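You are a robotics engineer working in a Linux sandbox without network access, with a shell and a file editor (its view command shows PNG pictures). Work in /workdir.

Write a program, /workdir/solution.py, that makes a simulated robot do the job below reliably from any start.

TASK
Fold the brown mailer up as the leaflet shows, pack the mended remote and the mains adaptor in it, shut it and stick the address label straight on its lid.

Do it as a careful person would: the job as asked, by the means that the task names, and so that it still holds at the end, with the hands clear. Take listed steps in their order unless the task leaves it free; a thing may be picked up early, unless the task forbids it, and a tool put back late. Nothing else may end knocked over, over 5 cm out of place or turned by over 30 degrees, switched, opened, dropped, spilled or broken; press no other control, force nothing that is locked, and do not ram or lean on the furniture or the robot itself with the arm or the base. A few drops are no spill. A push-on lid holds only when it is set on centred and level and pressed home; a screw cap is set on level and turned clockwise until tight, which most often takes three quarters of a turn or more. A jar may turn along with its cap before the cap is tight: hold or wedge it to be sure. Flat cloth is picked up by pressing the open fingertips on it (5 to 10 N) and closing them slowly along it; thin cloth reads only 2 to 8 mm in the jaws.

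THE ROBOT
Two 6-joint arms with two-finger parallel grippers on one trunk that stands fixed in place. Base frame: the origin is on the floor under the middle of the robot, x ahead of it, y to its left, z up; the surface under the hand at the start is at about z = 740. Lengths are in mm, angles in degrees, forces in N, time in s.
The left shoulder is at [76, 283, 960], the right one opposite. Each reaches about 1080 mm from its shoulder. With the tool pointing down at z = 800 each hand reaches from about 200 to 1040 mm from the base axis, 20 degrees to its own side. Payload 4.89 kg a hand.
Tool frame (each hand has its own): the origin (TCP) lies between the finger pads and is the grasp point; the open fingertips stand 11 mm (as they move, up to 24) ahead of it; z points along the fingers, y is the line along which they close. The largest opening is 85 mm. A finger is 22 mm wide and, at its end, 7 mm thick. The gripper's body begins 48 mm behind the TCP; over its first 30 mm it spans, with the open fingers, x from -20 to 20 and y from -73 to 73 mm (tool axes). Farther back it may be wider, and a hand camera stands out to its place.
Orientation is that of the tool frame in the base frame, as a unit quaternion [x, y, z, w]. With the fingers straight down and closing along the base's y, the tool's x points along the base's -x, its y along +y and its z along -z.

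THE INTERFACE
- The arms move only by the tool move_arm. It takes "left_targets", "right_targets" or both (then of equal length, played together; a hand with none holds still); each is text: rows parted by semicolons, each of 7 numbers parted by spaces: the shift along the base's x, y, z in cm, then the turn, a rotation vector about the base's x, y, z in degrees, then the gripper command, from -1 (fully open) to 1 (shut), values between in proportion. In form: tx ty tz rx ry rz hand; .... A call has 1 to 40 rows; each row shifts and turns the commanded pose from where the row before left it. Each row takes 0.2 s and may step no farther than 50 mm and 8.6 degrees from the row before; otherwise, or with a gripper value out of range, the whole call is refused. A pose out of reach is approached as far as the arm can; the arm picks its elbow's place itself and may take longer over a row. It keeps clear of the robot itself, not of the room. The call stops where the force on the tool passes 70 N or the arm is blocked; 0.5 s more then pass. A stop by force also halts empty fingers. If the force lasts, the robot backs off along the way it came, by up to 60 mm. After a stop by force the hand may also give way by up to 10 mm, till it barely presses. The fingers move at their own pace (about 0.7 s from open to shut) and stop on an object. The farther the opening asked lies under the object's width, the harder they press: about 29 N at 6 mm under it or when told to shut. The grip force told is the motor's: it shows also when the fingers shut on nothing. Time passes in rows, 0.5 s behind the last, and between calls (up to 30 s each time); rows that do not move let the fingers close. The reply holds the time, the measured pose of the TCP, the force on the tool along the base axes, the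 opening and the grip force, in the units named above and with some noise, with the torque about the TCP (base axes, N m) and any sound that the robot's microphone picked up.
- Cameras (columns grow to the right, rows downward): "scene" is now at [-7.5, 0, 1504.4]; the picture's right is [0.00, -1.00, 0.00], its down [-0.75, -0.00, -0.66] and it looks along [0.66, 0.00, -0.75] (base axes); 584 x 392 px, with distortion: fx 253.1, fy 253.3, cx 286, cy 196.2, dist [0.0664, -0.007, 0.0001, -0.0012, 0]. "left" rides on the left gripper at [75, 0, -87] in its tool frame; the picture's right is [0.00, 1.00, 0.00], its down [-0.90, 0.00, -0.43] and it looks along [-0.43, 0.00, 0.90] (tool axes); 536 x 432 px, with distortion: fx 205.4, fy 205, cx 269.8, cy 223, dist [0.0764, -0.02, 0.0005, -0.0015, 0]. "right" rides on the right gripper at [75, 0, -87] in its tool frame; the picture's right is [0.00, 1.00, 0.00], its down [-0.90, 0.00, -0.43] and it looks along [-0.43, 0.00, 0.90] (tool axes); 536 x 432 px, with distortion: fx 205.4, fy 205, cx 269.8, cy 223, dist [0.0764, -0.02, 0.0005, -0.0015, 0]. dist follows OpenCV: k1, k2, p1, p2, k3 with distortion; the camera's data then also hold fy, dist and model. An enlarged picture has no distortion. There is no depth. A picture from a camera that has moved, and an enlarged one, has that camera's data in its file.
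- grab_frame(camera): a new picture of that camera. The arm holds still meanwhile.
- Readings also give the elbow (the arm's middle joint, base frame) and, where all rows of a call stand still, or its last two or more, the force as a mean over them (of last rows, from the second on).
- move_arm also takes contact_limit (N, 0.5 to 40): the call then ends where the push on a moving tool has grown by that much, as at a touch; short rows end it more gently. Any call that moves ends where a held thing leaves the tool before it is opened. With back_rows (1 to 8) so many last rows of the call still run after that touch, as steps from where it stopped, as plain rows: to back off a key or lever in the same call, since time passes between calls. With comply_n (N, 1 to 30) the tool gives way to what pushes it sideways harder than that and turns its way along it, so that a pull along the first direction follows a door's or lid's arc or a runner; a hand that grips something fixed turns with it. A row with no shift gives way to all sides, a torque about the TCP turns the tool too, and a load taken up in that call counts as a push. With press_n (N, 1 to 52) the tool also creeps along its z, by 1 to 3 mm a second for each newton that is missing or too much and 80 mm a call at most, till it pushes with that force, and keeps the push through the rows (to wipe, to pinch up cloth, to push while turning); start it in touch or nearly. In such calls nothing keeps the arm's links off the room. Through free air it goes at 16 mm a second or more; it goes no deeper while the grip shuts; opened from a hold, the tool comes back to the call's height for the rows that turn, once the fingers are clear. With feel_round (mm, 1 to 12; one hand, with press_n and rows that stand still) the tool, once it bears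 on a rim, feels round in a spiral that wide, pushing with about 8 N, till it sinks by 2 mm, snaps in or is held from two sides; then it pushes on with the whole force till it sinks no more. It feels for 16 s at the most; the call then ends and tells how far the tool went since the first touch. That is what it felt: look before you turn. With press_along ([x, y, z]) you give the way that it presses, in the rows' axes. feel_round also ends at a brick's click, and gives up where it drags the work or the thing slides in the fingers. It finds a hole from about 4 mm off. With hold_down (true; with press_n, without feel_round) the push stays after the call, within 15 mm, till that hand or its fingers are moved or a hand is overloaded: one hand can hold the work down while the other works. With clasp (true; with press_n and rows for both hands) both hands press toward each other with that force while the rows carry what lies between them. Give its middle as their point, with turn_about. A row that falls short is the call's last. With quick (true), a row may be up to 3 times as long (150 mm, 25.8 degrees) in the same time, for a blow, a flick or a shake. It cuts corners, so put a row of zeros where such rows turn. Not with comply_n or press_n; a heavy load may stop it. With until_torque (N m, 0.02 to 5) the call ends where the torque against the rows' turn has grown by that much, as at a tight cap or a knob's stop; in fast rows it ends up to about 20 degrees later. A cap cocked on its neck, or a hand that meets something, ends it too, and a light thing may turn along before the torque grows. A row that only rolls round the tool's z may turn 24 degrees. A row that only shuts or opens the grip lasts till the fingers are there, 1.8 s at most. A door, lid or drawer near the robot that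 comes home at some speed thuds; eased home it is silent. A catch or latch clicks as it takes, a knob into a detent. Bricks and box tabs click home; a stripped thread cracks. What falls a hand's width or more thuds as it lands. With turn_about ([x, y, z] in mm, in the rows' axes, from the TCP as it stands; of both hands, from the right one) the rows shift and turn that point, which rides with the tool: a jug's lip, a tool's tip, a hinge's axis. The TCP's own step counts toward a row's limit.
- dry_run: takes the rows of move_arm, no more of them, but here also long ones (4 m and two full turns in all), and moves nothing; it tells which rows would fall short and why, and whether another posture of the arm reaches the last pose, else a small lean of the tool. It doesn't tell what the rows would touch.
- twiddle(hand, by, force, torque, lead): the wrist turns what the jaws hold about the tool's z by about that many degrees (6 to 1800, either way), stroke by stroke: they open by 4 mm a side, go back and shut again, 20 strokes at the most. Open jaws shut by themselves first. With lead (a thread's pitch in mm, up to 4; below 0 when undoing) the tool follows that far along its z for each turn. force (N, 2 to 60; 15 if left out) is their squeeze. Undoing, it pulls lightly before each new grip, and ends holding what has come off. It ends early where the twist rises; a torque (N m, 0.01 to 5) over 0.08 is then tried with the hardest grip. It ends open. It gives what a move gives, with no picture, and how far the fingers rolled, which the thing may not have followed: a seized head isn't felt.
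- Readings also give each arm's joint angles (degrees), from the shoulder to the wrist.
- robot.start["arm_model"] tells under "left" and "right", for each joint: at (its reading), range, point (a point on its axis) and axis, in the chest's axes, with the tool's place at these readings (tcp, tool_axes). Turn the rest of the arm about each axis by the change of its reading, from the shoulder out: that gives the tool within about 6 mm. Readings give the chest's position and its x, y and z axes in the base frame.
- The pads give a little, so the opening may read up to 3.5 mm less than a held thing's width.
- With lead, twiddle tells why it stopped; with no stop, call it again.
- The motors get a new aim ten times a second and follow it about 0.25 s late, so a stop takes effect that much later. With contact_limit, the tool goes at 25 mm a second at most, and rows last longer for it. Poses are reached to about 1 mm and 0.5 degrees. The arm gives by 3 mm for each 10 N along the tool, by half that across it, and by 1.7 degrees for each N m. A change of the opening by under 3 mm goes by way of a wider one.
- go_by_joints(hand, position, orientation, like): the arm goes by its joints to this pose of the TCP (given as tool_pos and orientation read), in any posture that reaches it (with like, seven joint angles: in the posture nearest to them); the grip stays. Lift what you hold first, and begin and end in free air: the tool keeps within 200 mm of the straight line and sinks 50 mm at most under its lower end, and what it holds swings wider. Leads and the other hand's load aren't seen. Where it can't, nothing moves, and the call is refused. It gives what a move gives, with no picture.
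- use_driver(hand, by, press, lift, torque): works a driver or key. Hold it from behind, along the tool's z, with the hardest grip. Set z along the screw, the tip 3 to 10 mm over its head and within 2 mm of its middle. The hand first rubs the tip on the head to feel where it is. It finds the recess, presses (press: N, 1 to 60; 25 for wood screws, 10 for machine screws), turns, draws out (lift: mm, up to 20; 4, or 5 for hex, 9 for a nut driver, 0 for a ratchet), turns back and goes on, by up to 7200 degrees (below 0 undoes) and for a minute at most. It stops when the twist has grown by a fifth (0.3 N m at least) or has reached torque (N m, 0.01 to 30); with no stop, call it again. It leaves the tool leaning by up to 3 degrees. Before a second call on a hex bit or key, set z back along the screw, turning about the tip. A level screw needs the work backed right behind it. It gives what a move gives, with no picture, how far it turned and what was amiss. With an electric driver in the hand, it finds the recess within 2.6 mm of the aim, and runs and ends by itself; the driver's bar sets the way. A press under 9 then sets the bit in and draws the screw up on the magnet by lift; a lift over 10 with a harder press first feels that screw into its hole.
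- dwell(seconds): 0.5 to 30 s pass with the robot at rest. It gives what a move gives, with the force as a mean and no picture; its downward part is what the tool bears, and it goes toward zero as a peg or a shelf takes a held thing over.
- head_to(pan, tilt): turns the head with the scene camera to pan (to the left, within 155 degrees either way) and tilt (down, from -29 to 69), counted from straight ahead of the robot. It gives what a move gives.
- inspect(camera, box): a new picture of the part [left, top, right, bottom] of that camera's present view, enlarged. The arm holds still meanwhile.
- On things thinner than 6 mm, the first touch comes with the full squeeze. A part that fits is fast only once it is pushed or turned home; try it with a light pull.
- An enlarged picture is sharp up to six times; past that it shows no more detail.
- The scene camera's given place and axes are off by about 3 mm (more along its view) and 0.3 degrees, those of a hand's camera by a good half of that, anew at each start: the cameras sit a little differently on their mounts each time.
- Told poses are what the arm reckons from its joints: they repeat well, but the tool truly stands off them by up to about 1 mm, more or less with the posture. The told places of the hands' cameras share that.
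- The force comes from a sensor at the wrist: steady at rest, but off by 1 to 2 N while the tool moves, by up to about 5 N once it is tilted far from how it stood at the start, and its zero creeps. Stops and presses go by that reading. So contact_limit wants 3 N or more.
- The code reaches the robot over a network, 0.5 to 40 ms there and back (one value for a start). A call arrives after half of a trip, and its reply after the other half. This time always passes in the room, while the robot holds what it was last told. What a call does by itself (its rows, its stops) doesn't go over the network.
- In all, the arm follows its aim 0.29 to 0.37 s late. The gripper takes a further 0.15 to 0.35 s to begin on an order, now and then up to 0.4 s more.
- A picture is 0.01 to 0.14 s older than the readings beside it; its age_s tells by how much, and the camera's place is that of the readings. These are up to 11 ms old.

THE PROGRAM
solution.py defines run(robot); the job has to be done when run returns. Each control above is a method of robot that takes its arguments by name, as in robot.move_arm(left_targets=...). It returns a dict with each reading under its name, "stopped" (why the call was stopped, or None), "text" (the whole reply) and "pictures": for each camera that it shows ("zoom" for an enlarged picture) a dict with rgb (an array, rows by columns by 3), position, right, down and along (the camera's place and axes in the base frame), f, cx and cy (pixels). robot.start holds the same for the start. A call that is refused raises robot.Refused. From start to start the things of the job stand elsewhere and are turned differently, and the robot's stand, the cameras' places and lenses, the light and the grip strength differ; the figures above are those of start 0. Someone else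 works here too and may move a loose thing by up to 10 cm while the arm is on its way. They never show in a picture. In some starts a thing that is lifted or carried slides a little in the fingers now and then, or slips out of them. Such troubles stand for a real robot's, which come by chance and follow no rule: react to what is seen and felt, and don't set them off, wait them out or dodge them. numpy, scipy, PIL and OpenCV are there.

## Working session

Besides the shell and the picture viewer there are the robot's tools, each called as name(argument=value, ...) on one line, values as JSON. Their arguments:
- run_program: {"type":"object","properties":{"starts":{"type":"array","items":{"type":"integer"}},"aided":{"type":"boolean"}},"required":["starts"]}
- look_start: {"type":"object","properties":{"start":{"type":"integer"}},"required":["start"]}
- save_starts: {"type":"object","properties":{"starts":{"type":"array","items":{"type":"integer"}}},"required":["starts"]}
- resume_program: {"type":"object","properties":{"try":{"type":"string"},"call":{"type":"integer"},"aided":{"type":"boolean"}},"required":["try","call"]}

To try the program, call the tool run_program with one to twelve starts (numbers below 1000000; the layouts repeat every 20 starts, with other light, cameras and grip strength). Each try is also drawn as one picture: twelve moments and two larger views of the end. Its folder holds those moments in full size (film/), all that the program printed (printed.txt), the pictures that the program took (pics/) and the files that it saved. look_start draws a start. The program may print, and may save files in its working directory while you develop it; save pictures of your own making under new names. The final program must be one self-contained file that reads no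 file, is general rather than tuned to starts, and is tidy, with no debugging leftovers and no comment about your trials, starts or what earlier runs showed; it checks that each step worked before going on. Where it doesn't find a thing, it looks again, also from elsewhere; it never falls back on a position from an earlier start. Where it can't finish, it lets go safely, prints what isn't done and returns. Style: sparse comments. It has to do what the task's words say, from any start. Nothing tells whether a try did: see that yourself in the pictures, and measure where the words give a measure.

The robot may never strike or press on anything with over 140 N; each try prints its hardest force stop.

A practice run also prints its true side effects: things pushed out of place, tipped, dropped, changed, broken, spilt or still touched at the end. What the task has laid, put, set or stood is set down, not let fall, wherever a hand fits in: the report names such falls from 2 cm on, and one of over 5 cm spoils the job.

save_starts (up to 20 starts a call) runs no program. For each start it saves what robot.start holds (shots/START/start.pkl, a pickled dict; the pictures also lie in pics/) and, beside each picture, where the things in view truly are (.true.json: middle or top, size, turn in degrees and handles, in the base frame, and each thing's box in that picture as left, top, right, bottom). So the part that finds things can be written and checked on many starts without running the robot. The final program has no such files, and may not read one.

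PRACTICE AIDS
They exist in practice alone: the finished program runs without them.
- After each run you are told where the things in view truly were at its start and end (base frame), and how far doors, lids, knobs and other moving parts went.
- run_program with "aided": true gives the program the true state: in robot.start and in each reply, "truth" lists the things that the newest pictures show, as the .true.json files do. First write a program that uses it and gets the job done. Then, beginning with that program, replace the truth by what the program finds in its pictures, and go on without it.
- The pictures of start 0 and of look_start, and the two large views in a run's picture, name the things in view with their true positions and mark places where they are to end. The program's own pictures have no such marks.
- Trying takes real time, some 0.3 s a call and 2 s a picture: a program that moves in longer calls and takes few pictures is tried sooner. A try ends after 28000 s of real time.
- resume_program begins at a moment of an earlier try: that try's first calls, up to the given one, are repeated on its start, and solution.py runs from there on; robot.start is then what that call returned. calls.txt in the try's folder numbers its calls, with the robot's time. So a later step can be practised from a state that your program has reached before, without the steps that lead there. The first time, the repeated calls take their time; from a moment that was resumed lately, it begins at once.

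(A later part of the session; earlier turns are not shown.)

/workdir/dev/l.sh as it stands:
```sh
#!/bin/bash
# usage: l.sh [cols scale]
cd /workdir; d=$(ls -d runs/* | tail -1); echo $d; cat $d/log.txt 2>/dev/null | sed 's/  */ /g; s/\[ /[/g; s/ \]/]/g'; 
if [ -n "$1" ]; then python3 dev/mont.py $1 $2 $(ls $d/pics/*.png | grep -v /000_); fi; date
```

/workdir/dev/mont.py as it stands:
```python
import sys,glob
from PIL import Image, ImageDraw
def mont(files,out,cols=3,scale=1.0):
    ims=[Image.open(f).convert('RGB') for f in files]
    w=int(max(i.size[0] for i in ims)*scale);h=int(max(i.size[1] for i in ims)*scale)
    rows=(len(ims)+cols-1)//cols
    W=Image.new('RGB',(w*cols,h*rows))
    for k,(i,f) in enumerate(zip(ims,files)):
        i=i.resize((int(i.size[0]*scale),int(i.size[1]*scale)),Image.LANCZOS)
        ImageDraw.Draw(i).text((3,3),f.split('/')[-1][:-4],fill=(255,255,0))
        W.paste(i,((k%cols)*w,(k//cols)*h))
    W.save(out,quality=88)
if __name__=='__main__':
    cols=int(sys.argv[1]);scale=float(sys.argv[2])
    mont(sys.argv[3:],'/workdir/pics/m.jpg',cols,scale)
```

```bash
/workdir/dev/l.sh 3 0.8
```

```text
runs/009_start0
push t=74.8 l[49. 45.9 3.] F[-1. 1.9 27.5] g0.0 r[49.2 -40. 41.] F[1.8 -4.5 1.7] g0.0 box[0. 0. 1.] -104.0/0 fW=129
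dwell t=135.8 l[49.1 45.9 3.] F[-1.1 2.4 27.7] g0.0 r[49.2 -39.9 41.1] F[1.5 -3.3 1.5] g0.0 box[0. 0. 1.] -104.0/0 fW=129
free t=138.2 l[49.1 45.9 3.] F[-0.8 2.6 27.2] g0.0 r[50. -119.2 39.7] F[1.2 -0.8 0.3] g0.0 box[0. 0. 1.] -104.0/0 fW=77
cycled t=149.5 l[49.2 45.8 3.] F[-2. 3. 27.8] g0.0 r[49.9 -119.9 39.4] F[1.2 -0.8 0.2] g0.0 box[0. 0. 1.] -104.0/0 fW=77
push t=152.5 l[49.1 45.9 3.] F[-1.5 2.5 29.4] g0.0 r[50.1 -27.2 26.4] F[5.5 -19.9 23.7] g0.0 box[0. 0. 1.] -104.0/0 LfE=-39 RfE=-39 fW=151
free t=155.7 l[49.1 45.9 3.] F[-0.9 1.1 28.] g0.0 r[50.2 -115.5 29.6] F[1.3 -0.6 -0.4] g0.0 box[0. 0. 1.] -104.0/0 LfE=-32 RfE=-28 fW=85
hold t=159.3 l[-28.7 17.7 3.1] F[2.4 -0.5 18.3] g0.0 r[50.2 -115.3 29.6] F[1. -1.4 -0.6] g0.0 box[-40.8 -14.3 1.] -105.0/0 LfE=-32 RfE=-28 fW=84
back t=162.3 l[-28.7 17.6 3.5] F[1.9 -1.6 21.6] g0.0 r[49.9 -72.5 41.5] F[-0.1 6.8 3.4] g0.0 box[-40.8 -14.3 2.] -105.0/1 LfE=-32 RfE=-28 bW=1 fW=75
free t=163.4 l[-28.7 17.5 3.1] F[2.3 -1. 19.5] g0.0 r[49.8 -32.7 38.] F[-0.3 0. 0.1] g0.0 box[-40.8 -14.3 1.] -105.0/0 LfE=-31 RfE=-28 fW=80
ear60 t=169.4 l[-28.7 17.6 3.1] F[3.2 -0.9 19.7] g0.0 r[129.6 -31.9 29.6] F[-0.4 0.1 -0.1] g0.0 box[-41.7 -14.5 1.] -105.0/0 LfE=-31 RfE=-28 fW=80
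ear100 t=171.0 l[-28.9 17.6 3.1] F[2.9 -0.8 19.5] g0.0 r[103.7 -17.6 30.2] F[-1. -0.4 0.] g0.0 box[-41.7 -14.5 1.] -105.0/0 LfE=-31 RfE=-28 fW=80
ear140 t=172.6 l[-28.9 17.6 3.1] F[3. -0.9 19.3] g0.0 r[76.3 -23.3 29.7] F[0.1 -0.1 0.8] g0.0 box[-41.7 -14.5 1.] -105.0/0 LfE=-31 RfE=-28 fW=80
ear170 t=174.2 l[-28.9 17.6 3.1] F[3.5 -0.7 19.3] g0.0 r[60.6 -37.8 31.1] F[-0.1 -0. 0.6] g0.0 box[-41.7 -14.5 1.] -105.0/0 LfE=-31 RfE=-28 fW=80
shot t=174.2 l[-28.9 17.6 3.1] F[3.5 -0.7 19.3] g0.0 r[60.6 -37.8 31.1] F[-0.1 -0. 0.6] g0.0 box[-41.7 -14.5 1.] -105.0/0 LfE=-31 RfE=-28 fW=80
free t=177.2 l[-28.9 17.6 3.1] F[2.4 -0.7 19.] g0.0 r[129.1 -31.4 29.5] F[-0.5 0.5 0.4] g0.0 box[-41.7 -14.5 1.] -105.0/0 LfE=-31 RfE=-28 fW=80
shot t=178.6 l[-28.9 17.6 3.1] F[1.1 -1.2 20.5] g0.0 r[199.5 -50. 130.2] F[-0. 0.5 -0.6] g0.0 box[-41.7 -14.5 1.] -105.0/0 LfE=-31 RfE=-28 fW=80
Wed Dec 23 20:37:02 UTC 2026
```

```bash
cd /workdir
cat > dev/core.py <<'EOF'
import math

import cv2
import numpy as np
from scipy.spatial.transform import Rotation

HANDS = ('left', 'right')
HAND = {-1: 'left', 1: 'right'}
UP = np.array([0.0, 0.0, 1.0])
DOWN = np.diag([-1.0, 1.0, -1.0])


class Trouble(Exception):
    pass


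def vec(*a):
    return np.array(a, float)


def unit(v):
    return np.asarray(v, float) / np.linalg.norm(v)


def sin(a):
    return np.sin(np.radians(a))


def cos(a):
    return np.cos(np.radians(a))


def wrap(a, period=360.0):
    return (a + period / 2) % period - period / 2


def turn(x=0.0, y=0.0, z=0.0):
    return Rotation.from_rotvec([x, y, z], degrees=True).as_matrix()


def rotvec(R):
    return Rotation.from_matrix(R).as_rotvec(degrees=True)


def attitude(lean_x=0.0, lean_y=0.0, twist=0.0):
    """Tool axes for a hand whose body leans towards +x and +y. At twist 0 its camera is on the -x side."""
    return turn(-lean_y, lean_x) @ turn(z=twist) @ DOWN


def leans(R):
    body = -R[:, 2]
    side = math.hypot(body[0], body[1])
    lean = body[:2] / max(side, 1e-9) * math.degrees(math.atan2(side, body[2]))
    return vec(*lean, rotvec(attitude(*lean).T @ R)[2] * -1)


def tip_reach(gap):
    """How far the fingertips stand ahead of the TCP."""
    return math.sqrt(57.15 ** 2 - (max(gap, 0.0) / 2 - 5.2) ** 2) - 32.9


class Pose:
    def __init__(self, p, R, gap):
        self.p, self.R, self.gap = np.asarray(p, float), R, gap

    def shifted(self, d):
        return Pose(self.p + d, self.R, self.gap)

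    def opened(self, gap):
        return Pose(self.p, self.R, gap)


class Frame:
    """A place on the table with a heading."""

    def __init__(self, x, y, z, yaw):
        self.o, self.yaw = vec(x, y, z), yaw

    @property
    def R(self):
        return turn(z=self.yaw)

    def at(self, p):
        return self.o + np.asarray(p, float) @ self.R.T

    def local(self, p):
        return (np.asarray(p, float) - self.o) @ self.R

    def pose(self, p, R, gap=0.0, x=0.0, y=0.0, z=0.0):
        """The pose that puts the point (x, y, z), counted from between the fingertips, at p."""
        R = self.R @ R
        return Pose(self.at(p) - R @ vec(x, y, z + tip_reach(gap)), R, gap)


class Arms:
    def __init__(self, robot):
        self.robot = robot
        self.reply = robot.start
        self.aim = {h: self.pose(h) for h in HANDS}

    def pose(self, hand):
        R = Rotation.from_quat(self.reply[hand + '_orientation']).as_matrix()
        return Pose(self.reply[hand + '_tool_pos'], R, self.gap(hand))

    def gap(self, hand):
        return min(85.0, self.reply[hand + '_finger_gap'])

    def tip(self, hand):
        now = self.pose(hand)
        return now.p + now.R[:, 2] * tip_reach(now.gap)

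    def force(self, hand):
        return vec(*self.reply[hand + '_wrist_force'])

    def sync(self, hand):
        self.aim[hand] = self.pose(hand).opened(self.aim[hand].gap)

    @staticmethod
    def _rows(a, b, n):
        la, lb = leans(a.R), leans(b.R)
        rows, R = [], a.R
        for i in range(1, n + 1):
            nxt = attitude(*(la + (lb - la) * i / n))
            grip = np.clip(1 - (a.gap + (b.gap - a.gap) * i / n) / 42.5, -1, 1)
            rows.append(' '.join('%.4f' % v for v in (*(b.p - a.p) / n / 10, *rotvec(nxt @ R.T), grip)))
            R = nxt
        return rows

    def move(self, paths, step=40.0, **options):
        """Plays lists of poses, one list a hand, in step with each other. Returns why it stopped, if it did."""
        paths = {h: p if isinstance(p, list) else [p] for h, p in paths.items()}
        rows = {h: [] for h in paths}
        for i in range(max(map(len, paths.values()))):
            legs = {h: (self.aim[h], p[min(i, len(p) - 1)]) for h, p in paths.items()}
            n = max(max(np.linalg.norm(b.p - a.p) / step,
                        np.abs(leans(b.R) - leans(a.R)) @ (.75, .75, 1) / min(7.5, 2 + step / 2), 1)
                    for a, b in legs.values())
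            for h, (a, b) in legs.items():
                rows[h] += self._rows(a, b, math.ceil(n))
                self.aim[h] = b
        for k in range(0, len(rows[h]), 40):
            targets = {h + '_targets': ';'.join(r[k:k + 40]) for h, r in rows.items()}
            self.reply = self.robot.move_arm(**targets, **options)
            if self.reply['stopped']:
                for h in paths:
                    self.sync(h)
                return self.reply['stopped']
        return None

    def settle(self, hand, goal, step=40.0):
        """Goes to a pose in free air and takes out what error is left."""
        stopped = self.move({hand: goal}, step)
        self.sync(hand)
        if np.linalg.norm(self.aim[hand].p - (goal[-1] if isinstance(goal, list) else goal).p) > 0.7:
            self.move({hand: goal[-1] if isinstance(goal, list) else goal})
        return stopped

    def touch(self, hand, goal, limit=4.0):
        return self.move({hand: goal}, 2.0, contact_limit=limit) is not None

    def press(self, hand, newtons, rows=8):
        self.move({hand: [self.aim[hand]] * rows}, press_n=newtons, press_along=[0, 0, -1], hold_down=True)
        self.aim[hand] = self.pose(hand).opened(self.aim[hand].gap).shifted(-UP * 0.27 * newtons)

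    def grip(self, hand, gap):
        self.aim[hand] = self.aim[hand].opened(gap)
        self.move({hand: [self.aim[hand]] * 2})

    def wait(self, seconds):
        self.reply = self.robot.dwell(seconds=seconds)
EOF
cat > dev/dbg.py <<'EOF'

np.set_printoptions(precision=1,suppress=True,linewidth=200)
SHORT={'right':'R','left':'L','front':'f','back':'b','ear':'E','wall':'W','inner':'i','outer':'o','top':'t','lid':'Lid','wing':'w','tuck':'T','flap':''}
TRUTH={};ANG={}
def out(s): open('log.txt','a').write(s+'\n')
class Spy:
    def __init__(s,r):
        s.r=r;s.start=r.start;s.Refused=r.Refused;s.n=0;s.see(r.start)
    def see(s,r):
        for t in r.get('truth') or []:
            TRUTH[t['name']]=t
            if 'now' in t and t['name'].startswith('brown'): ANG[''.join(SHORT[w] for w in t['name'].split()[2:])]=(t['now'],s.n)
    def __getattr__(s,k):
        f=getattr(s.r,k)
        def g(**kw):
            r=f(**kw);s.n+=1;s.see(r)
            if r.get('stopped') and 'contact_limit' not in kw: out('  !STOP #%d '%s.n+r['stopped'][:150])
            for q in r:
                if q not in s.start and q not in('taken','truth') and 'joints allow' not in q and 'tool_pos' not in q and 'time_s' in r and not q.startswith(('left_','right_','chest','head','time')): out('  !#%d %s: %s'%(s.n,q[:60],str(r[q])[:150]))
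            return r
        return g
def true_box():
    m=TRUTH['brown mailer'];return Frame(*m['centre'][:2],740.,m['yaw'])
SEEN={}
def log(job,tag,hands=HANDS):
    a=job.arms;b=job.box;m=TRUTH.get('brown mailer')
    o='%s #%d t%.0f'%(tag,a.robot.n,a.reply['time_s'])
    for h in hands: o+=' %s%s F%s g%.0f'%(h[0],b.local(a.tip(h)),np.round(a.force(h)@b.R).astype(int),a.gap(h))
    if m:
        o+=' box%s %+.1f/%d '%(b.local(m['centre']),wrap(m['yaw']-b.yaw),m['tilt'])
        for k,(v,n) in sorted(ANG.items()):
            if abs(v-SEEN.get(k,0))>1.4: o+=' %s=%.0f'%(k,v);SEEN[k]=v
    out(o)
def dproj(c,P):
    d=np.asarray(P,float)-np.array(c['position']); z=d@np.array(c['along']); x=d@np.array(c['right'])/z; y=d@np.array(c['down'])/z
    return np.stack([c['f']*x+c['cx'], c.get('fy',c['f'])*y+c['cy']],-1)
def shot(job,p=(0,0,30),rad=170):
    if not hasattr(job,'dcam'): job.dcam=job.arms.robot.start.get('pictures',{}).get('scene') or job.arms.robot.grab_frame(camera='scene')['pictures']['scene']
    c=job.dcam;P=job.box.at(p);q=dproj(c,P);k=c['f']*rad/np.linalg.norm(P-c['position'])
    job.arms.robot.inspect(camera='scene',box=[int(q[0]-k*1.49),int(q[1]-k),int(q[0]+k*1.49),int(q[1]+k)])
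def cam(job,h): job.arms.robot.grab_frame(camera=h)
EOF
cat > dev/fold.py <<'EOF'


FRONT, OUT, BACK = 90.0, 180.0, 270.0
SAFE = 170.0


def facing(camera):
    """Twist, in the mailer's frame, that puts the hand camera on the given side."""
    return {'front': 90.0, 'right': 180.0, 'left': 0.0}[camera]


class Job:
    def __init__(self, robot):
        self.arms = Arms(robot)
        self.box = None
        self.holder = None

    def rise(self, hands, height=SAFE):
        paths = {}
        for h in hands:
            aim = self.arms.aim[h]
            tip = aim.p[2] + aim.R[2, 2] * tip_reach(aim.gap)
            if tip < self.box.o[2] + height - 1:
                paths[h] = aim.shifted(UP * (self.box.o[2] + height - tip))
        if paths:
            self.arms.move(paths)
        for h in hands:
            self.arms.sync(h)

    def over(self, pose, height=SAFE):
        tip = pose.p[2] + pose.R[2, 2] * tip_reach(pose.gap)
        return pose.shifted(UP * max(0.0, self.box.o[2] + height - tip))

    def travel(self, goals, height=SAFE):
        """Brings the hands over their goals, by way of a safe height."""
        self.rise(goals, height)
        self.arms.move({h: self.over(g, height) for h, g in goals.items()})

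    def hold(self, hand, pose, newtons=22.0):
        self.arms.move({hand: pose.shifted(UP * 6)})
        self.arms.press(hand, newtons)
        self.holder = hand, self.arms.tip(hand)

    def follow(self):
        """The card moves with the finger that holds it down."""
        hand, was = self.holder
        now = self.arms.tip(hand)
        self.box.o[:2] += (now - was)[:2]
        self.holder = hand, now

    def flip(self, hand, R, hinge, outward, length, to, press=0.0, seconds=0.0):
        """Lifts a flat panel by pushing on its edge and folds it over."""
        arms, box = self.arms, self.box
        hinge, outward = vec(*hinge, 1.5), vec(*outward, 0)
        lead = -11.0 * np.sign(R[:, 0] @ outward)
        low = 7.0 * np.sign(R[2, 1]) * -1 if abs(R[2, 1]) > .1 else 0.0

        def at(radius, angle, off=0.0):
            p = hinge + outward * (radius * cos(angle) + off * sin(angle)) + UP * (radius * sin(angle) - off * cos(angle))
            return box.pose(p, R, 0.0, x=lead, y=low)

        arms.settle(hand, at(length + 12, 0, -8))
        arms.touch(hand, at(length + 12, 0, 3))
        table = box.local(arms.tip(hand))[2]
        log(self, 'table', [hand])
        drop = at(length + 12, 0, 0).p[2] - arms.pose(hand).p[2] - 0.6
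        arms.move({hand: at(length + 9, 0, drop)})
        arms.touch(hand, at(length - 5, 0, drop))
        self.follow()
        log(self, 'edge', [hand])
        radius = length + (arms.pose(hand).p - at(length, 0, drop).p) @ box.R @ outward
        out('radius %.1f drop %.1f' % (radius, drop))
        arms.move({hand: [at(radius - 2.5, a, drop) for a in (0, 0, 4, 8)]}, 5)
        log(self, 'up8', [hand])
        arms.move({hand: [at(radius - 2.5, a, drop) for a in range(14, 51, 6)]}, 8)
        log(self, 'up50', [hand])
        self.follow()
        sweep = [at(np.interp(a, (50, 85), (length - 3, length - 16)), a, 1.5) for a in np.linspace(58, to, 12)]
        arms.move({hand: sweep}, 12)
        log(self, 'over', [hand])
        if seconds:
            arms.wait(seconds)
            log(self, 'held', [hand])
        arms.move({hand: sweep[:0:-1] + [at(length - 5, 60, 8)]}, 15)
        log(self, 'free', [hand])
        self.follow()

    def crease_flap(self):
        box = self.box
        work, keep = attitude(-25, 0, 90), attitude(25, 0, 90)
        self.travel({'left': box.pose((0, 320, 0), work), 'right': box.pose((0, 145, 3), keep)}, 90)
        self.hold('right', box.pose((0, 145, 3), keep, y=-7))
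        self.flip('left', work, (0, 238.5), (0, 1), 58, 174, seconds=3)
EOF
cat > dev/e6.py <<'EOF'
def run(robot):
    job=Job(Spy(robot));a=job.arms;job.box=b=true_box()
    # drag
    R=attitude(0,0,90)
    job.travel({'right':b.pose((0,30,3),R,70),'left':Pose([500,400,1000],DOWN,0)})
    a.move({'right':b.pose((0,30,9),R,70)});a.press('right',10);log(job,'press')
    g=Frame(570,20,740,-90);p=g.pose((0,30,3),R,70);p.p[2]=a.aim['right'].p[2]
    a.move({'right':p},10);job.box=g;log(job,'dragged')
    job.rise(['right'],90);log(job,'up')
    job.box=true_box()
    job.crease_flap()
    job.rise(HANDS,90);log(job,'end');shot(job,(0,150,0))
EOF
cat > dev/mk.sh <<'EOF'
#!/bin/bash
cd /workdir; cat dev/core.py dev/dbg.py dev/fold.py dev/$1.py > solution.py; python3 -c "import ast;ast.parse(open('solution.py').read())"
EOF
chmod +x dev/mk.sh; dev/mk.sh e6; python3 -c "
from solution import *
for l in [(0,0,0),(20,-10,70),(-25,0,90),(40,0,-120)]: print(leans(attitude(*l)), attitude(*l).T)"
```

```text
[-0. -0. -0.] [[-1.  0.  0.]
 [ 0.  1.  0.]
 [ 0.  0. -1.]]
[ 20. -10.  70.] [[-0.3 -0.9 -0. ]
 [-0.9  0.3  0.4]
 [-0.3  0.2 -0.9]]
[-25.  -0.  90.] [[-0.  -1.  -0. ]
 [-0.9  0.  -0.4]
 [ 0.4  0.  -0.9]]
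[  40.   -0. -120.] [[ 0.4  0.9 -0.3]
 [ 0.7 -0.5 -0.6]
 [-0.6  0.  -0.8]]
```

```bash
cd /workdir; ls; ls dev runs
```

```text
dev
geo.py
pics
runs
shots
solution.py
start0
dev:
core.py
dbg.py
e1.py
e2.py
e3.py
e4.py
e5.py
e6.py
fold.py
gr.py
l.sh
lay.py
lib0.py
mk.sh
mont.py
ortho.py

runs:
002_start0
003_start0
004_start0
005_start0
006_start0
007_start0
008_start0
009_start0
```

```bash
cd /workdir/dev; cat core.py; echo ------; cat dbg.py; echo ------; cat fold.py; echo ------; cat e6.py; cat mk.sh l.sh
```

```text
import math

import cv2
import numpy as np
from scipy.spatial.transform import Rotation

HANDS = ('left', 'right')
HAND = {-1: 'left', 1: 'right'}
UP = np.array([0.0, 0.0, 1.0])
DOWN = np.diag([-1.0, 1.0, -1.0])


class Trouble(Exception):
    pass


def vec(*a):
    return np.array(a, float)


def unit(v):
    return np.asarray(v, float) / np.linalg.norm(v)


def sin(a):
    return np.sin(np.radians(a))


def cos(a):
    return np.cos(np.radians(a))


def wrap(a, period=360.0):
    return (a + period / 2) % period - period / 2


def turn(x=0.0, y=0.0, z=0.0):
    return Rotation.from_rotvec([x, y, z], degrees=True).as_matrix()


def rotvec(R):
    return Rotation.from_matrix(R).as_rotvec(degrees=True)


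def attitude(lean_x=0.0, lean_y=0.0, twist=0.0):
    """Tool axes for a hand whose body leans towards +x and +y. At twist 0 its camera is on the -x side."""
    return turn(-lean_y, lean_x) @ turn(z=twist) @ DOWN


def leans(R):
    body = -R[:, 2]
    side = math.hypot(body[0], body[1])
    lean = body[:2] / max(side, 1e-9) * math.degrees(math.atan2(side, body[2]))
    return vec(*lean, rotvec(attitude(*lean).T @ R)[2] * -1)


def tip_reach(gap):
    """How far the fingertips stand ahead of the TCP."""
    return math.sqrt(57.15 ** 2 - (max(gap, 0.0) / 2 - 5.2) ** 2) - 32.9


class Pose:
    def __init__(self, p, R, gap):
        self.p, self.R, self.gap = np.asarray(p, float), R, gap

    def shifted(self, d):
        return Pose(self.p + d, self.R, self.gap)

    def opened(self, gap):
        return Pose(self.p, self.R, gap)


class Frame:
    """A place on the table with a heading."""

    def __init__(self, x, y, z, yaw):
        self.o, self.yaw = vec(x, y, z), yaw

    @property
    def R(self):
        return turn(z=self.yaw)

    def at(self, p):
        return self.o + np.asarray(p, float) @ self.R.T

    def local(self, p):
        return (np.asarray(p, float) - self.o) @ self.R

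    def pose(self, p, R, gap=0.0, x=0.0, y=0.0, z=0.0):
        """The pose that puts the point (x, y, z), counted from between the fingertips, at p."""
        R = self.R @ R
        return Pose(self.at(p) - R @ vec(x, y, z + tip_reach(gap)), R, gap)


class Arms:
    def __init__(self, robot):
        self.robot = robot
        self.reply = robot.start
        self.aim = {h: self.pose(h) for h in HANDS}

    def pose(self, hand):
        R = Rotation.from_quat(self.reply[hand + '_orientation']).as_matrix()
        return Pose(self.reply[hand + '_tool_pos'], R, self.gap(hand))

    def gap(self, hand):
        return min(85.0, self.reply[hand + '_finger_gap'])

    def tip(self, hand):
        now = self.pose(hand)
        return now.p + now.R[:, 2] * tip_reach(now.gap)

    def force(self, hand):
        return vec(*self.reply[hand + '_wrist_force'])

    def sync(self, hand):
        self.aim[hand] = self.pose(hand).opened(self.aim[hand].gap)

    @staticmethod
    def _rows(a, b, n):
        la, lb = leans(a.R), leans(b.R)
        rows, R = [], a.R
        for i in range(1, n + 1):
            nxt = attitude(*(la + (lb - la) * i / n))
            grip = np.clip(1 - (a.gap + (b.gap - a.gap) * i / n) / 42.5, -1, 1)
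            rows.append(' '.join('%.4f' % v for v in (*(b.p - a.p) / n / 10, *rotvec(nxt @ R.T), grip)))
            R = nxt
        return rows

    def move(self, paths, step=40.0, **options):
        """Plays lists of poses, one list a hand, in step with each other. Returns why it stopped, if it did."""
        paths = {h: p if isinstance(p, list) else [p] for h, p in paths.items()}
        rows = {h: [] for h in paths}
        for i in range(max(map(len, paths.values()))):
            legs = {h: (self.aim[h], p[min(i, len(p) - 1)]) for h, p in paths.items()}
            n = max(max(np.linalg.norm(b.p - a.p) / step,
                        np.abs(leans(b.R) - leans(a.R)) @ (.75, .75, 1) / min(7.5, 2 + step / 2), 1)
                    for a, b in legs.values())
            for h, (a, b) in legs.items():
                rows[h] += self._rows(a, b, math.ceil(n))
                self.aim[h] = b
        for k in range(0, len(rows[h]), 40):
            targets = {h + '_targets': ';'.join(r[k:k + 40]) for h, r in rows.items()}
            self.reply = self.robot.move_arm(**targets, **options)
            if self.reply['stopped']:
                for h in paths:
                    self.sync(h)
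                return self.reply['stopped']
        return None

    def settle(self, hand, goal, step=40.0):
        """Goes to a pose in free air and takes out what error is left."""
        stopped = self.move({hand: goal}, step)
        self.sync(hand)
        if np.linalg.norm(self.aim[hand].p - (goal[-1] if isinstance(goal, list) else goal).p) > 0.7:
            self.move({hand: goal[-1] if isinstance(goal, list) else goal})
        return stopped

    def touch(self, hand, goal, limit=4.0):
        return self.move({hand: goal}, 2.0, contact_limit=limit) is not None

    def press(self, hand, newtons, rows=8):
        self.move({hand: [self.aim[hand]] * rows}, press_n=newtons, press_along=[0, 0, -1], hold_down=True)
        self.aim[hand] = self.pose(hand).opened(self.aim[hand].gap).shifted(-UP * 0.27 * newtons)

    def grip(self, hand, gap):
        self.aim[hand] = self.aim[hand].opened(gap)
        self.move({hand: [self.aim[hand]] * 2})

    def wait(self, seconds):
        self.reply = self.robot.dwell(seconds=seconds)
------

np.set_printoptions(precision=1,suppress=True,linewidth=200)
SHORT={'right':'R','left':'L','front':'f','back':'b','ear':'E','wall':'W','inner':'i','outer':'o','top':'t','lid':'Lid','wing':'w','tuck':'T','flap':''}
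TRUTH={};ANG={}
def out(s): open('log.txt','a').write(s+'\n')
class Spy:
    def __init__(s,r):
        s.r=r;s.start=r.start;s.Refused=r.Refused;s.n=0;s.see(r.start)
    def see(s,r):
        for t in r.get('truth') or []:
            TRUTH[t['name']]=t
            if 'now' in t and t['name'].startswith('brown'): ANG[''.join(SHORT[w] for w in t['name'].split()[2:])]=(t['now'],s.n)
    def __getattr__(s,k):
        f=getattr(s.r,k)
        def g(**kw):
            r=f(**kw);s.n+=1;s.see(r)
            if r.get('stopped') and 'contact_limit' not in kw: out('  !STOP #%d '%s.n+r['stopped'][:150])
            for q in r:
                if q not in s.start and q not in('taken','truth') and 'joints allow' not in q and 'tool_pos' not in q and 'time_s' in r and not q.startswith(('left_','right_','chest','head','time')): out('  !#%d %s: %s'%(s.n,q[:60],str(r[q])[:150]))
            return r
        return g
def true_box():
    m=TRUTH['brown mailer'];return Frame(*m['centre'][:2],740.,m['yaw'])
SEEN={}
def log(job,tag,hands=HANDS):
    a=job.arms;b=job.box;m=TRUTH.get('brown mailer')
    o='%s #%d t%.0f'%(tag,a.robot.n,a.reply['time_s'])
    for h in hands: o+=' %s%s F%s g%.0f'%(h[0],b.local(a.tip(h)),np.round(a.force(h)@b.R).astype(int),a.gap(h))
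    if m:
        o+=' box%s %+.1f/%d '%(b.local(m['centre']),wrap(m['yaw']-b.yaw),m['tilt'])
        for k,(v,n) in sorted(ANG.items()):
            if abs(v-SEEN.get(k,0))>1.4: o+=' %s=%.0f'%(k,v);SEEN[k]=v
    out(o)
def dproj(c,P):
    d=np.asarray(P,float)-np.array(c['position']); z=d@np.array(c['along']); x=d@np.array(c['right'])/z; y=d@np.array(c['down'])/z
    return np.stack([c['f']*x+c['cx'], c.get('fy',c['f'])*y+c['cy']],-1)
def shot(job,p=(0,0,30),rad=170):
    if not hasattr(job,'dcam'): job.dcam=job.arms.robot.start.get('pictures',{}).get('scene') or job.arms.robot.grab_frame(camera='scene')['pictures']['scene']
    c=job.dcam;P=job.box.at(p);q=dproj(c,P);k=c['f']*rad/np.linalg.norm(P-c['position'])
    job.arms.robot.inspect(camera='scene',box=[int(q[0]-k*1.49),int(q[1]-k),int(q[0]+k*1.49),int(q[1]+k)])
def cam(job,h): job.arms.robot.grab_frame(camera=h)
------


FRONT, OUT, BACK = 90.0, 180.0, 270.0
SAFE = 170.0


def facing(camera):
    """Twist, in the mailer's frame, that puts the hand camera on the given side."""
    return {'front': 90.0, 'right': 180.0, 'left': 0.0}[camera]


class Job:
    def __init__(self, robot):
        self.arms = Arms(robot)
        self.box = None
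        self.holder = None

    def rise(self, hands, height=SAFE):
        paths = {}
        for h in hands:
            aim = self.arms.aim[h]
            tip = aim.p[2] + aim.R[2, 2] * tip_reach(aim.gap)
            if tip < self.box.o[2] + height - 1:
                paths[h] = aim.shifted(UP * (self.box.o[2] + height - tip))
        if paths:
            self.arms.move(paths)
        for h in hands:
            self.arms.sync(h)

    def over(self, pose, height=SAFE):
        tip = pose.p[2] + pose.R[2, 2] * tip_reach(pose.gap)
        return pose.shifted(UP * max(0.0, self.box.o[2] + height - tip))

    def travel(self, goals, height=SAFE):
        """Brings the hands over their goals, by way of a safe height."""
        self.rise(goals, height)
        self.arms.move({h: self.over(g, height) for h, g in goals.items()})

    def hold(self, hand, pose, newtons=22.0):
        self.arms.move({hand: pose.shifted(UP * 6)})
        self.arms.press(hand, newtons)
        self.holder = hand, self.arms.tip(hand)

    def follow(self):
        """The card moves with the finger that holds it down."""
        hand, was = self.holder
        now = self.arms.tip(hand)
        self.box.o[:2] += (now - was)[:2]
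        self.holder = hand, now

    def flip(self, hand, R, hinge, outward, length, to, press=0.0, seconds=0.0):
        """Lifts a flat panel by pushing on its edge and folds it over."""
        arms, box = self.arms, self.box
        hinge, outward = vec(*hinge, 1.5), vec(*outward, 0)
        lead = -11.0 * np.sign(R[:, 0] @ outward)
        low = 7.0 * np.sign(R[2, 1]) * -1 if abs(R[2, 1]) > .1 else 0.0

        def at(radius, angle, off=0.0):
            p = hinge + outward * (radius * cos(angle) + off * sin(angle)) + UP * (radius * sin(angle) - off * cos(angle))
            return box.pose(p, R, 0.0, x=lead, y=low)

        arms.settle(hand, at(length + 12, 0, -8))
        arms.touch(hand, at(length + 12, 0, 3))
        table = box.local(arms.tip(hand))[2]
        log(self, 'table', [hand])
        drop = at(length + 12, 0, 0).p[2] - arms.pose(hand).p[2] - 0.6
        arms.move({hand: at(length + 9, 0, drop)})
        arms.touch(hand, at(length - 5, 0, drop))
        self.follow()
        log(self, 'edge', [hand])
        radius = length + (arms.pose(hand).p - at(length, 0, drop).p) @ box.R @ outward
        out('radius %.1f drop %.1f' % (radius, drop))
        arms.move({hand: [at(radius - 2.5, a, drop) for a in (0, 0, 4, 8)]}, 5)
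        log(self, 'up8', [hand])
        arms.move({hand: [at(radius - 2.5, a, drop) for a in range(14, 51, 6)]}, 8)
        log(self, 'up50', [hand])
        self.follow()
        sweep = [at(np.interp(a, (50, 85), (length - 3, length - 16)), a, 1.5) for a in np.linspace(58, to, 12)]
        arms.move({hand: sweep}, 12)
        log(self, 'over', [hand])
        if seconds:
            arms.wait(seconds)
            log(self, 'held', [hand])
        arms.move({hand: sweep[:0:-1] + [at(length - 5, 60, 8)]}, 15)
        log(self, 'free', [hand])
        self.follow()

    def crease_flap(self):
        box = self.box
        work, keep = attitude(-25, 0, 90), attitude(25, 0, 90)
        self.travel({'left': box.pose((0, 320, 0), work), 'right': box.pose((0, 145, 3), keep)}, 90)
        self.hold('right', box.pose((0, 145, 3), keep, y=-7))
        self.flip('left', work, (0, 238.5), (0, 1), 58, 174, seconds=3)
------
def run(robot):
    job=Job(Spy(robot));a=job.arms;job.box=b=true_box()
    # drag
    R=attitude(0,0,90)
    job.travel({'right':b.pose((0,30,3),R,70),'left':Pose([500,400,1000],DOWN,0)})
    a.move({'right':b.pose((0,30,9),R,70)});a.press('right',10);log(job,'press')
    g=Frame(570,20,740,-90);p=g.pose((0,30,3),R,70);p.p[2]=a.aim['right'].p[2]
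    a.move({'right':p},10);job.box=g;log(job,'dragged')
    job.rise(['right'],90);log(job,'up')
    job.box=true_box()
    job.crease_flap()
    job.rise(HANDS,90);log(job,'end');shot(job,(0,150,0))
#!/bin/bash
cd /workdir; cat dev/core.py dev/dbg.py dev/fold.py dev/$1.py > solution.py; python3 -c "import ast;ast.parse(open('solution.py').read())"
#!/bin/bash
# usage: l.sh [cols scale]
cd /workdir; d=$(ls -d runs/* | tail -1); echo $d; cat $d/log.txt 2>/dev/null | sed 's/  */ /g; s/\[ /[/g; s/ \]/]/g'; 
if [ -n "$1" ]; then python3 dev/mont.py $1 $2 $(ls $d/pics/*.png | grep -v /000_); fi; date
```

run_program(starts=[0], aided=true)

```text
start 0: the program ran to its end; ended at 39 s after 20 calls; force stops 0; side effects: none; picture: runs/010_start0/film.png
truly, at the start (base frame, mm): brown mailer middle [606.0, 53.0, 741.0], turned -104.0 degrees; mended remote middle [622.0, 327.0, 748.0], turned -84.0 degrees; brown mailer inside top [610.0, 52.0, 743.0], turned -104.0 degrees; mains adaptor middle [760.0, 282.0, 751.0], turned -24.0 degrees; address label middle [665.0, -315.0, 815.0], turned -101.0 degrees; brown mailer right inner wall middle [556.0, -146.0, 741.0], turned to 0.0 degrees (shut 90.0, open 0.0); brown mailer right wall top middle [565.0, -111.0, 741.0], turned to 0.0 degrees (shut 90.0, open 0.0); brown mailer right outer wall middle [573.0, -77.0, 741.0], turned to -0.0 degrees (shut 90.0, open 0.0); brown mailer right back ear middle [663.0, -89.0, 741.0], turned to 0.0 degrees (shut 90.0, open 0.0); label feeder middle [701.0, -322.0, 777.0], turned -101.0 degrees; brown mailer right front ear middle [488.0, -45.0, 741.0], turned to -0.0 degrees (shut 90.0, open 0.0); brown mailer right lid wing middle [755.0, -101.0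, 741.0], turned to 0.0 degrees (shut 90.0, open 0.0); brown mailer left front ear middle [548.0, 195.0, 741.0], turned to -0.0 degrees (shut 90.0, open 0.0); brown mailer left inner wall middle [655.0, 252.0, 741.0], turned to 0.0 degrees (shut 90.0, open 0.0); brown mailer back wall middle [695.0, 31.0, 741.0], turned to -0.0 degrees (shut 90.0, open 0.0); brown mailer left wall top middle [647.0, 217.0, 741.0], turned to 0.0 degrees (shut 90.0, open 0.0)
truly, at the end (base frame, mm): brown mailer middle [584.0, 42.0, 742.0], turned -101.0 degrees; mended remote middle [622.0, 327.0, 748.0], turned -84.0 degrees; brown mailer inside top [588.0, 41.0, 743.0], turned -101.0 degrees; mains adaptor middle [760.0, 282.0, 751.0], turned -24.0 degrees; address label middle [665.0, -315.0, 815.0], turned -101.0 degrees; brown mailer tuck flap middle [847.0, -9.0, 743.0], turned to 2.2 degrees (shut 90.0, open 0.0); brown mailer lid middle [762.0, 8.0, 741.0], turned to 0.0 degrees (shut 90.0, open 0.0); brown mailer back wall middle [674.0, 25.0, 742.0], turned to -0.1 degrees (shut 90.0, open 0.0); brown mailer right lid wing middle [742.0, -104.0, 742.0], turned to 0.2 degrees (shut 90.0, open 0.0); brown mailer left lid wing middle [784.0, 119.0, 742.0], turned to 0.2 degrees (shut 90.0, open 0.0); brown mailer right back ear middle [650.0, -97.0, 742.0], turned to 0.2 degrees (shut 90.0, open 0.0); brown mailer left back ear middle [696.0, 146.0, 742.0], turned to 0.1 degrees (shut 90.0, open 0.0); brown mailer right outer wall middle [559.0, -89.0, 742.0], turned to 0.0 degrees (shut 90.0, open 0.0); brown mailer left outer wall middle [609.0, 173.0, 742.0], turned to 0.1 degrees (shut 90.0, open 0.0); brown mailer right wall top middle [552.0, -125.0, 742.0], turned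 to 0.0 degrees (shut 90.0, open 0.0); brown mailer left wall top middle [616.0, 208.0, 742.0], turned to 0.0 degrees (shut 90.0, open 0.0)
truly, parts that move: brown mailer right inner wall turns from 90 (shut) to 0 (open) degrees: 0 at the start, 0 to 0 on the way, 0 at the end; brown mailer right wall top turns from 90 (shut) to 0 (open) degrees: 0 at the start, 0 to 0 on the way, 0 at the end; brown mailer right outer wall turns from 90 (shut) to 0 (open) degrees: -0 at the start, -0 to -0 on the way, 0 at the end; brown mailer right back ear turns from 90 (shut) to 0 (open) degrees: 0 at the start, 0 to 0.2 on the way, 0.2 at the end; brown mailer right front ear turns from 90 (shut) to 0 (open) degrees: -0 at the start, -0 to -0 on the way, 0 at the end; brown mailer right lid wing turns from 90 (shut) to 0 (open) degrees: 0 at the start, 0 to 0.2 on the way, 0.2 at the end; brown mailer left front ear turns from 90 (shut) to 0 (open) degrees: -0 at the start, -0 to -0 on the way, 0 at the end; brown mailer left inner wall turns from 90 (shut) to 0 (open) degrees: 0 at the start, 0 to 0 on the way, 0 at the end
```

```bash
cd /workdir; dev/l.sh 1 1; cat runs/010_start0/calls.txt | cut -c1-200
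```

```text
runs/010_start0
press #3 t7 l[-310.9 -186.9 236.2] F[0 1 1] g0 r[-0.5 30.1 3.4] F[0 -1 6] g71 box[0. 0. 1.] +0.0/0 
dragged #4 t9 l[-380. -70. 236.1] F[0 1 1] g0 r[-0.2 30.9 3.6] F[-1 2 6] g70 box[-22. 14. 1.] -11.0/0 
up #5 t10 l[-379.9 -69.8 236.] F[0 1 0] g0 r[0.7 29.4 89.8] F[-1 0 0] g70 box[-22. 14. 1.] -11.0/0 
table #11 t21 l[6.2 319.7 1.3] F[-1 -1 2] g0 box[0. 0. 2.] +0.0/0 
 !#13 stopped in row 7 (left hand): the force on the tool changed by as much as was asked; the commanded pose now lies on the row's line, as far along as the tool got
edge #13 t24 l[6.2 308.4 1.4] F[-1 3 1] g0 box[0. -0.1 1.] +0.0/0 
radius 58.9 drop 2.6
up8 #14 t25 l[6.4 307.7 8.7] F[-1 7 -2] g0 box[0. -0.1 1.] +0.0/0 T=7
up50 #15 t28 l[6.3 287.9 44.9] F[-1 0 0] g0 box[0. -0.1 2.] +0.0/0 T=2
over #16 t31 l[6.7 208.8 9.4] F[-1 1 0] g0 box[0.1 -0.2 2.] +0.0/0 
held #17 t34 l[6.6 208.6 9.1] F[-1 1 0] g0 box[0.1 -0.2 2.] +0.0/0 
free #18 t37 l[5.9 282.8 44.9] F[-1 0 0] g0 box[0.1 -0.2 2.] +0.0/0 
end #19 t39 l[6.2 284. 88.7] F[-1 0 -1] g0 r[-6.1 144.2 85.1] F[1 -1 0] g0 box[0.2 -0.3 2.] +0.0/0 
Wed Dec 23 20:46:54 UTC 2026
1 2.8 s move_arm
2 4.4 s move_arm
3 7.2 s move_arm
4 8.8 s move_arm
5 10.0 s move_arm
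6 13.8 s move_arm
7 14.8 s move_arm
8 16.9 s move_arm
9 17.9 s move_arm
10 18.9 s move_arm
11 20.6 s move_arm
12 21.5 s move_arm
13 23.5 s move_arm
14 24.8 s move_arm
15 27.7 s move_arm
16 30.7 s move_arm
17 34.2 s dwell
18 37.1 s move_arm
19 39.2 s move_arm
20 39.2 s inspect
```

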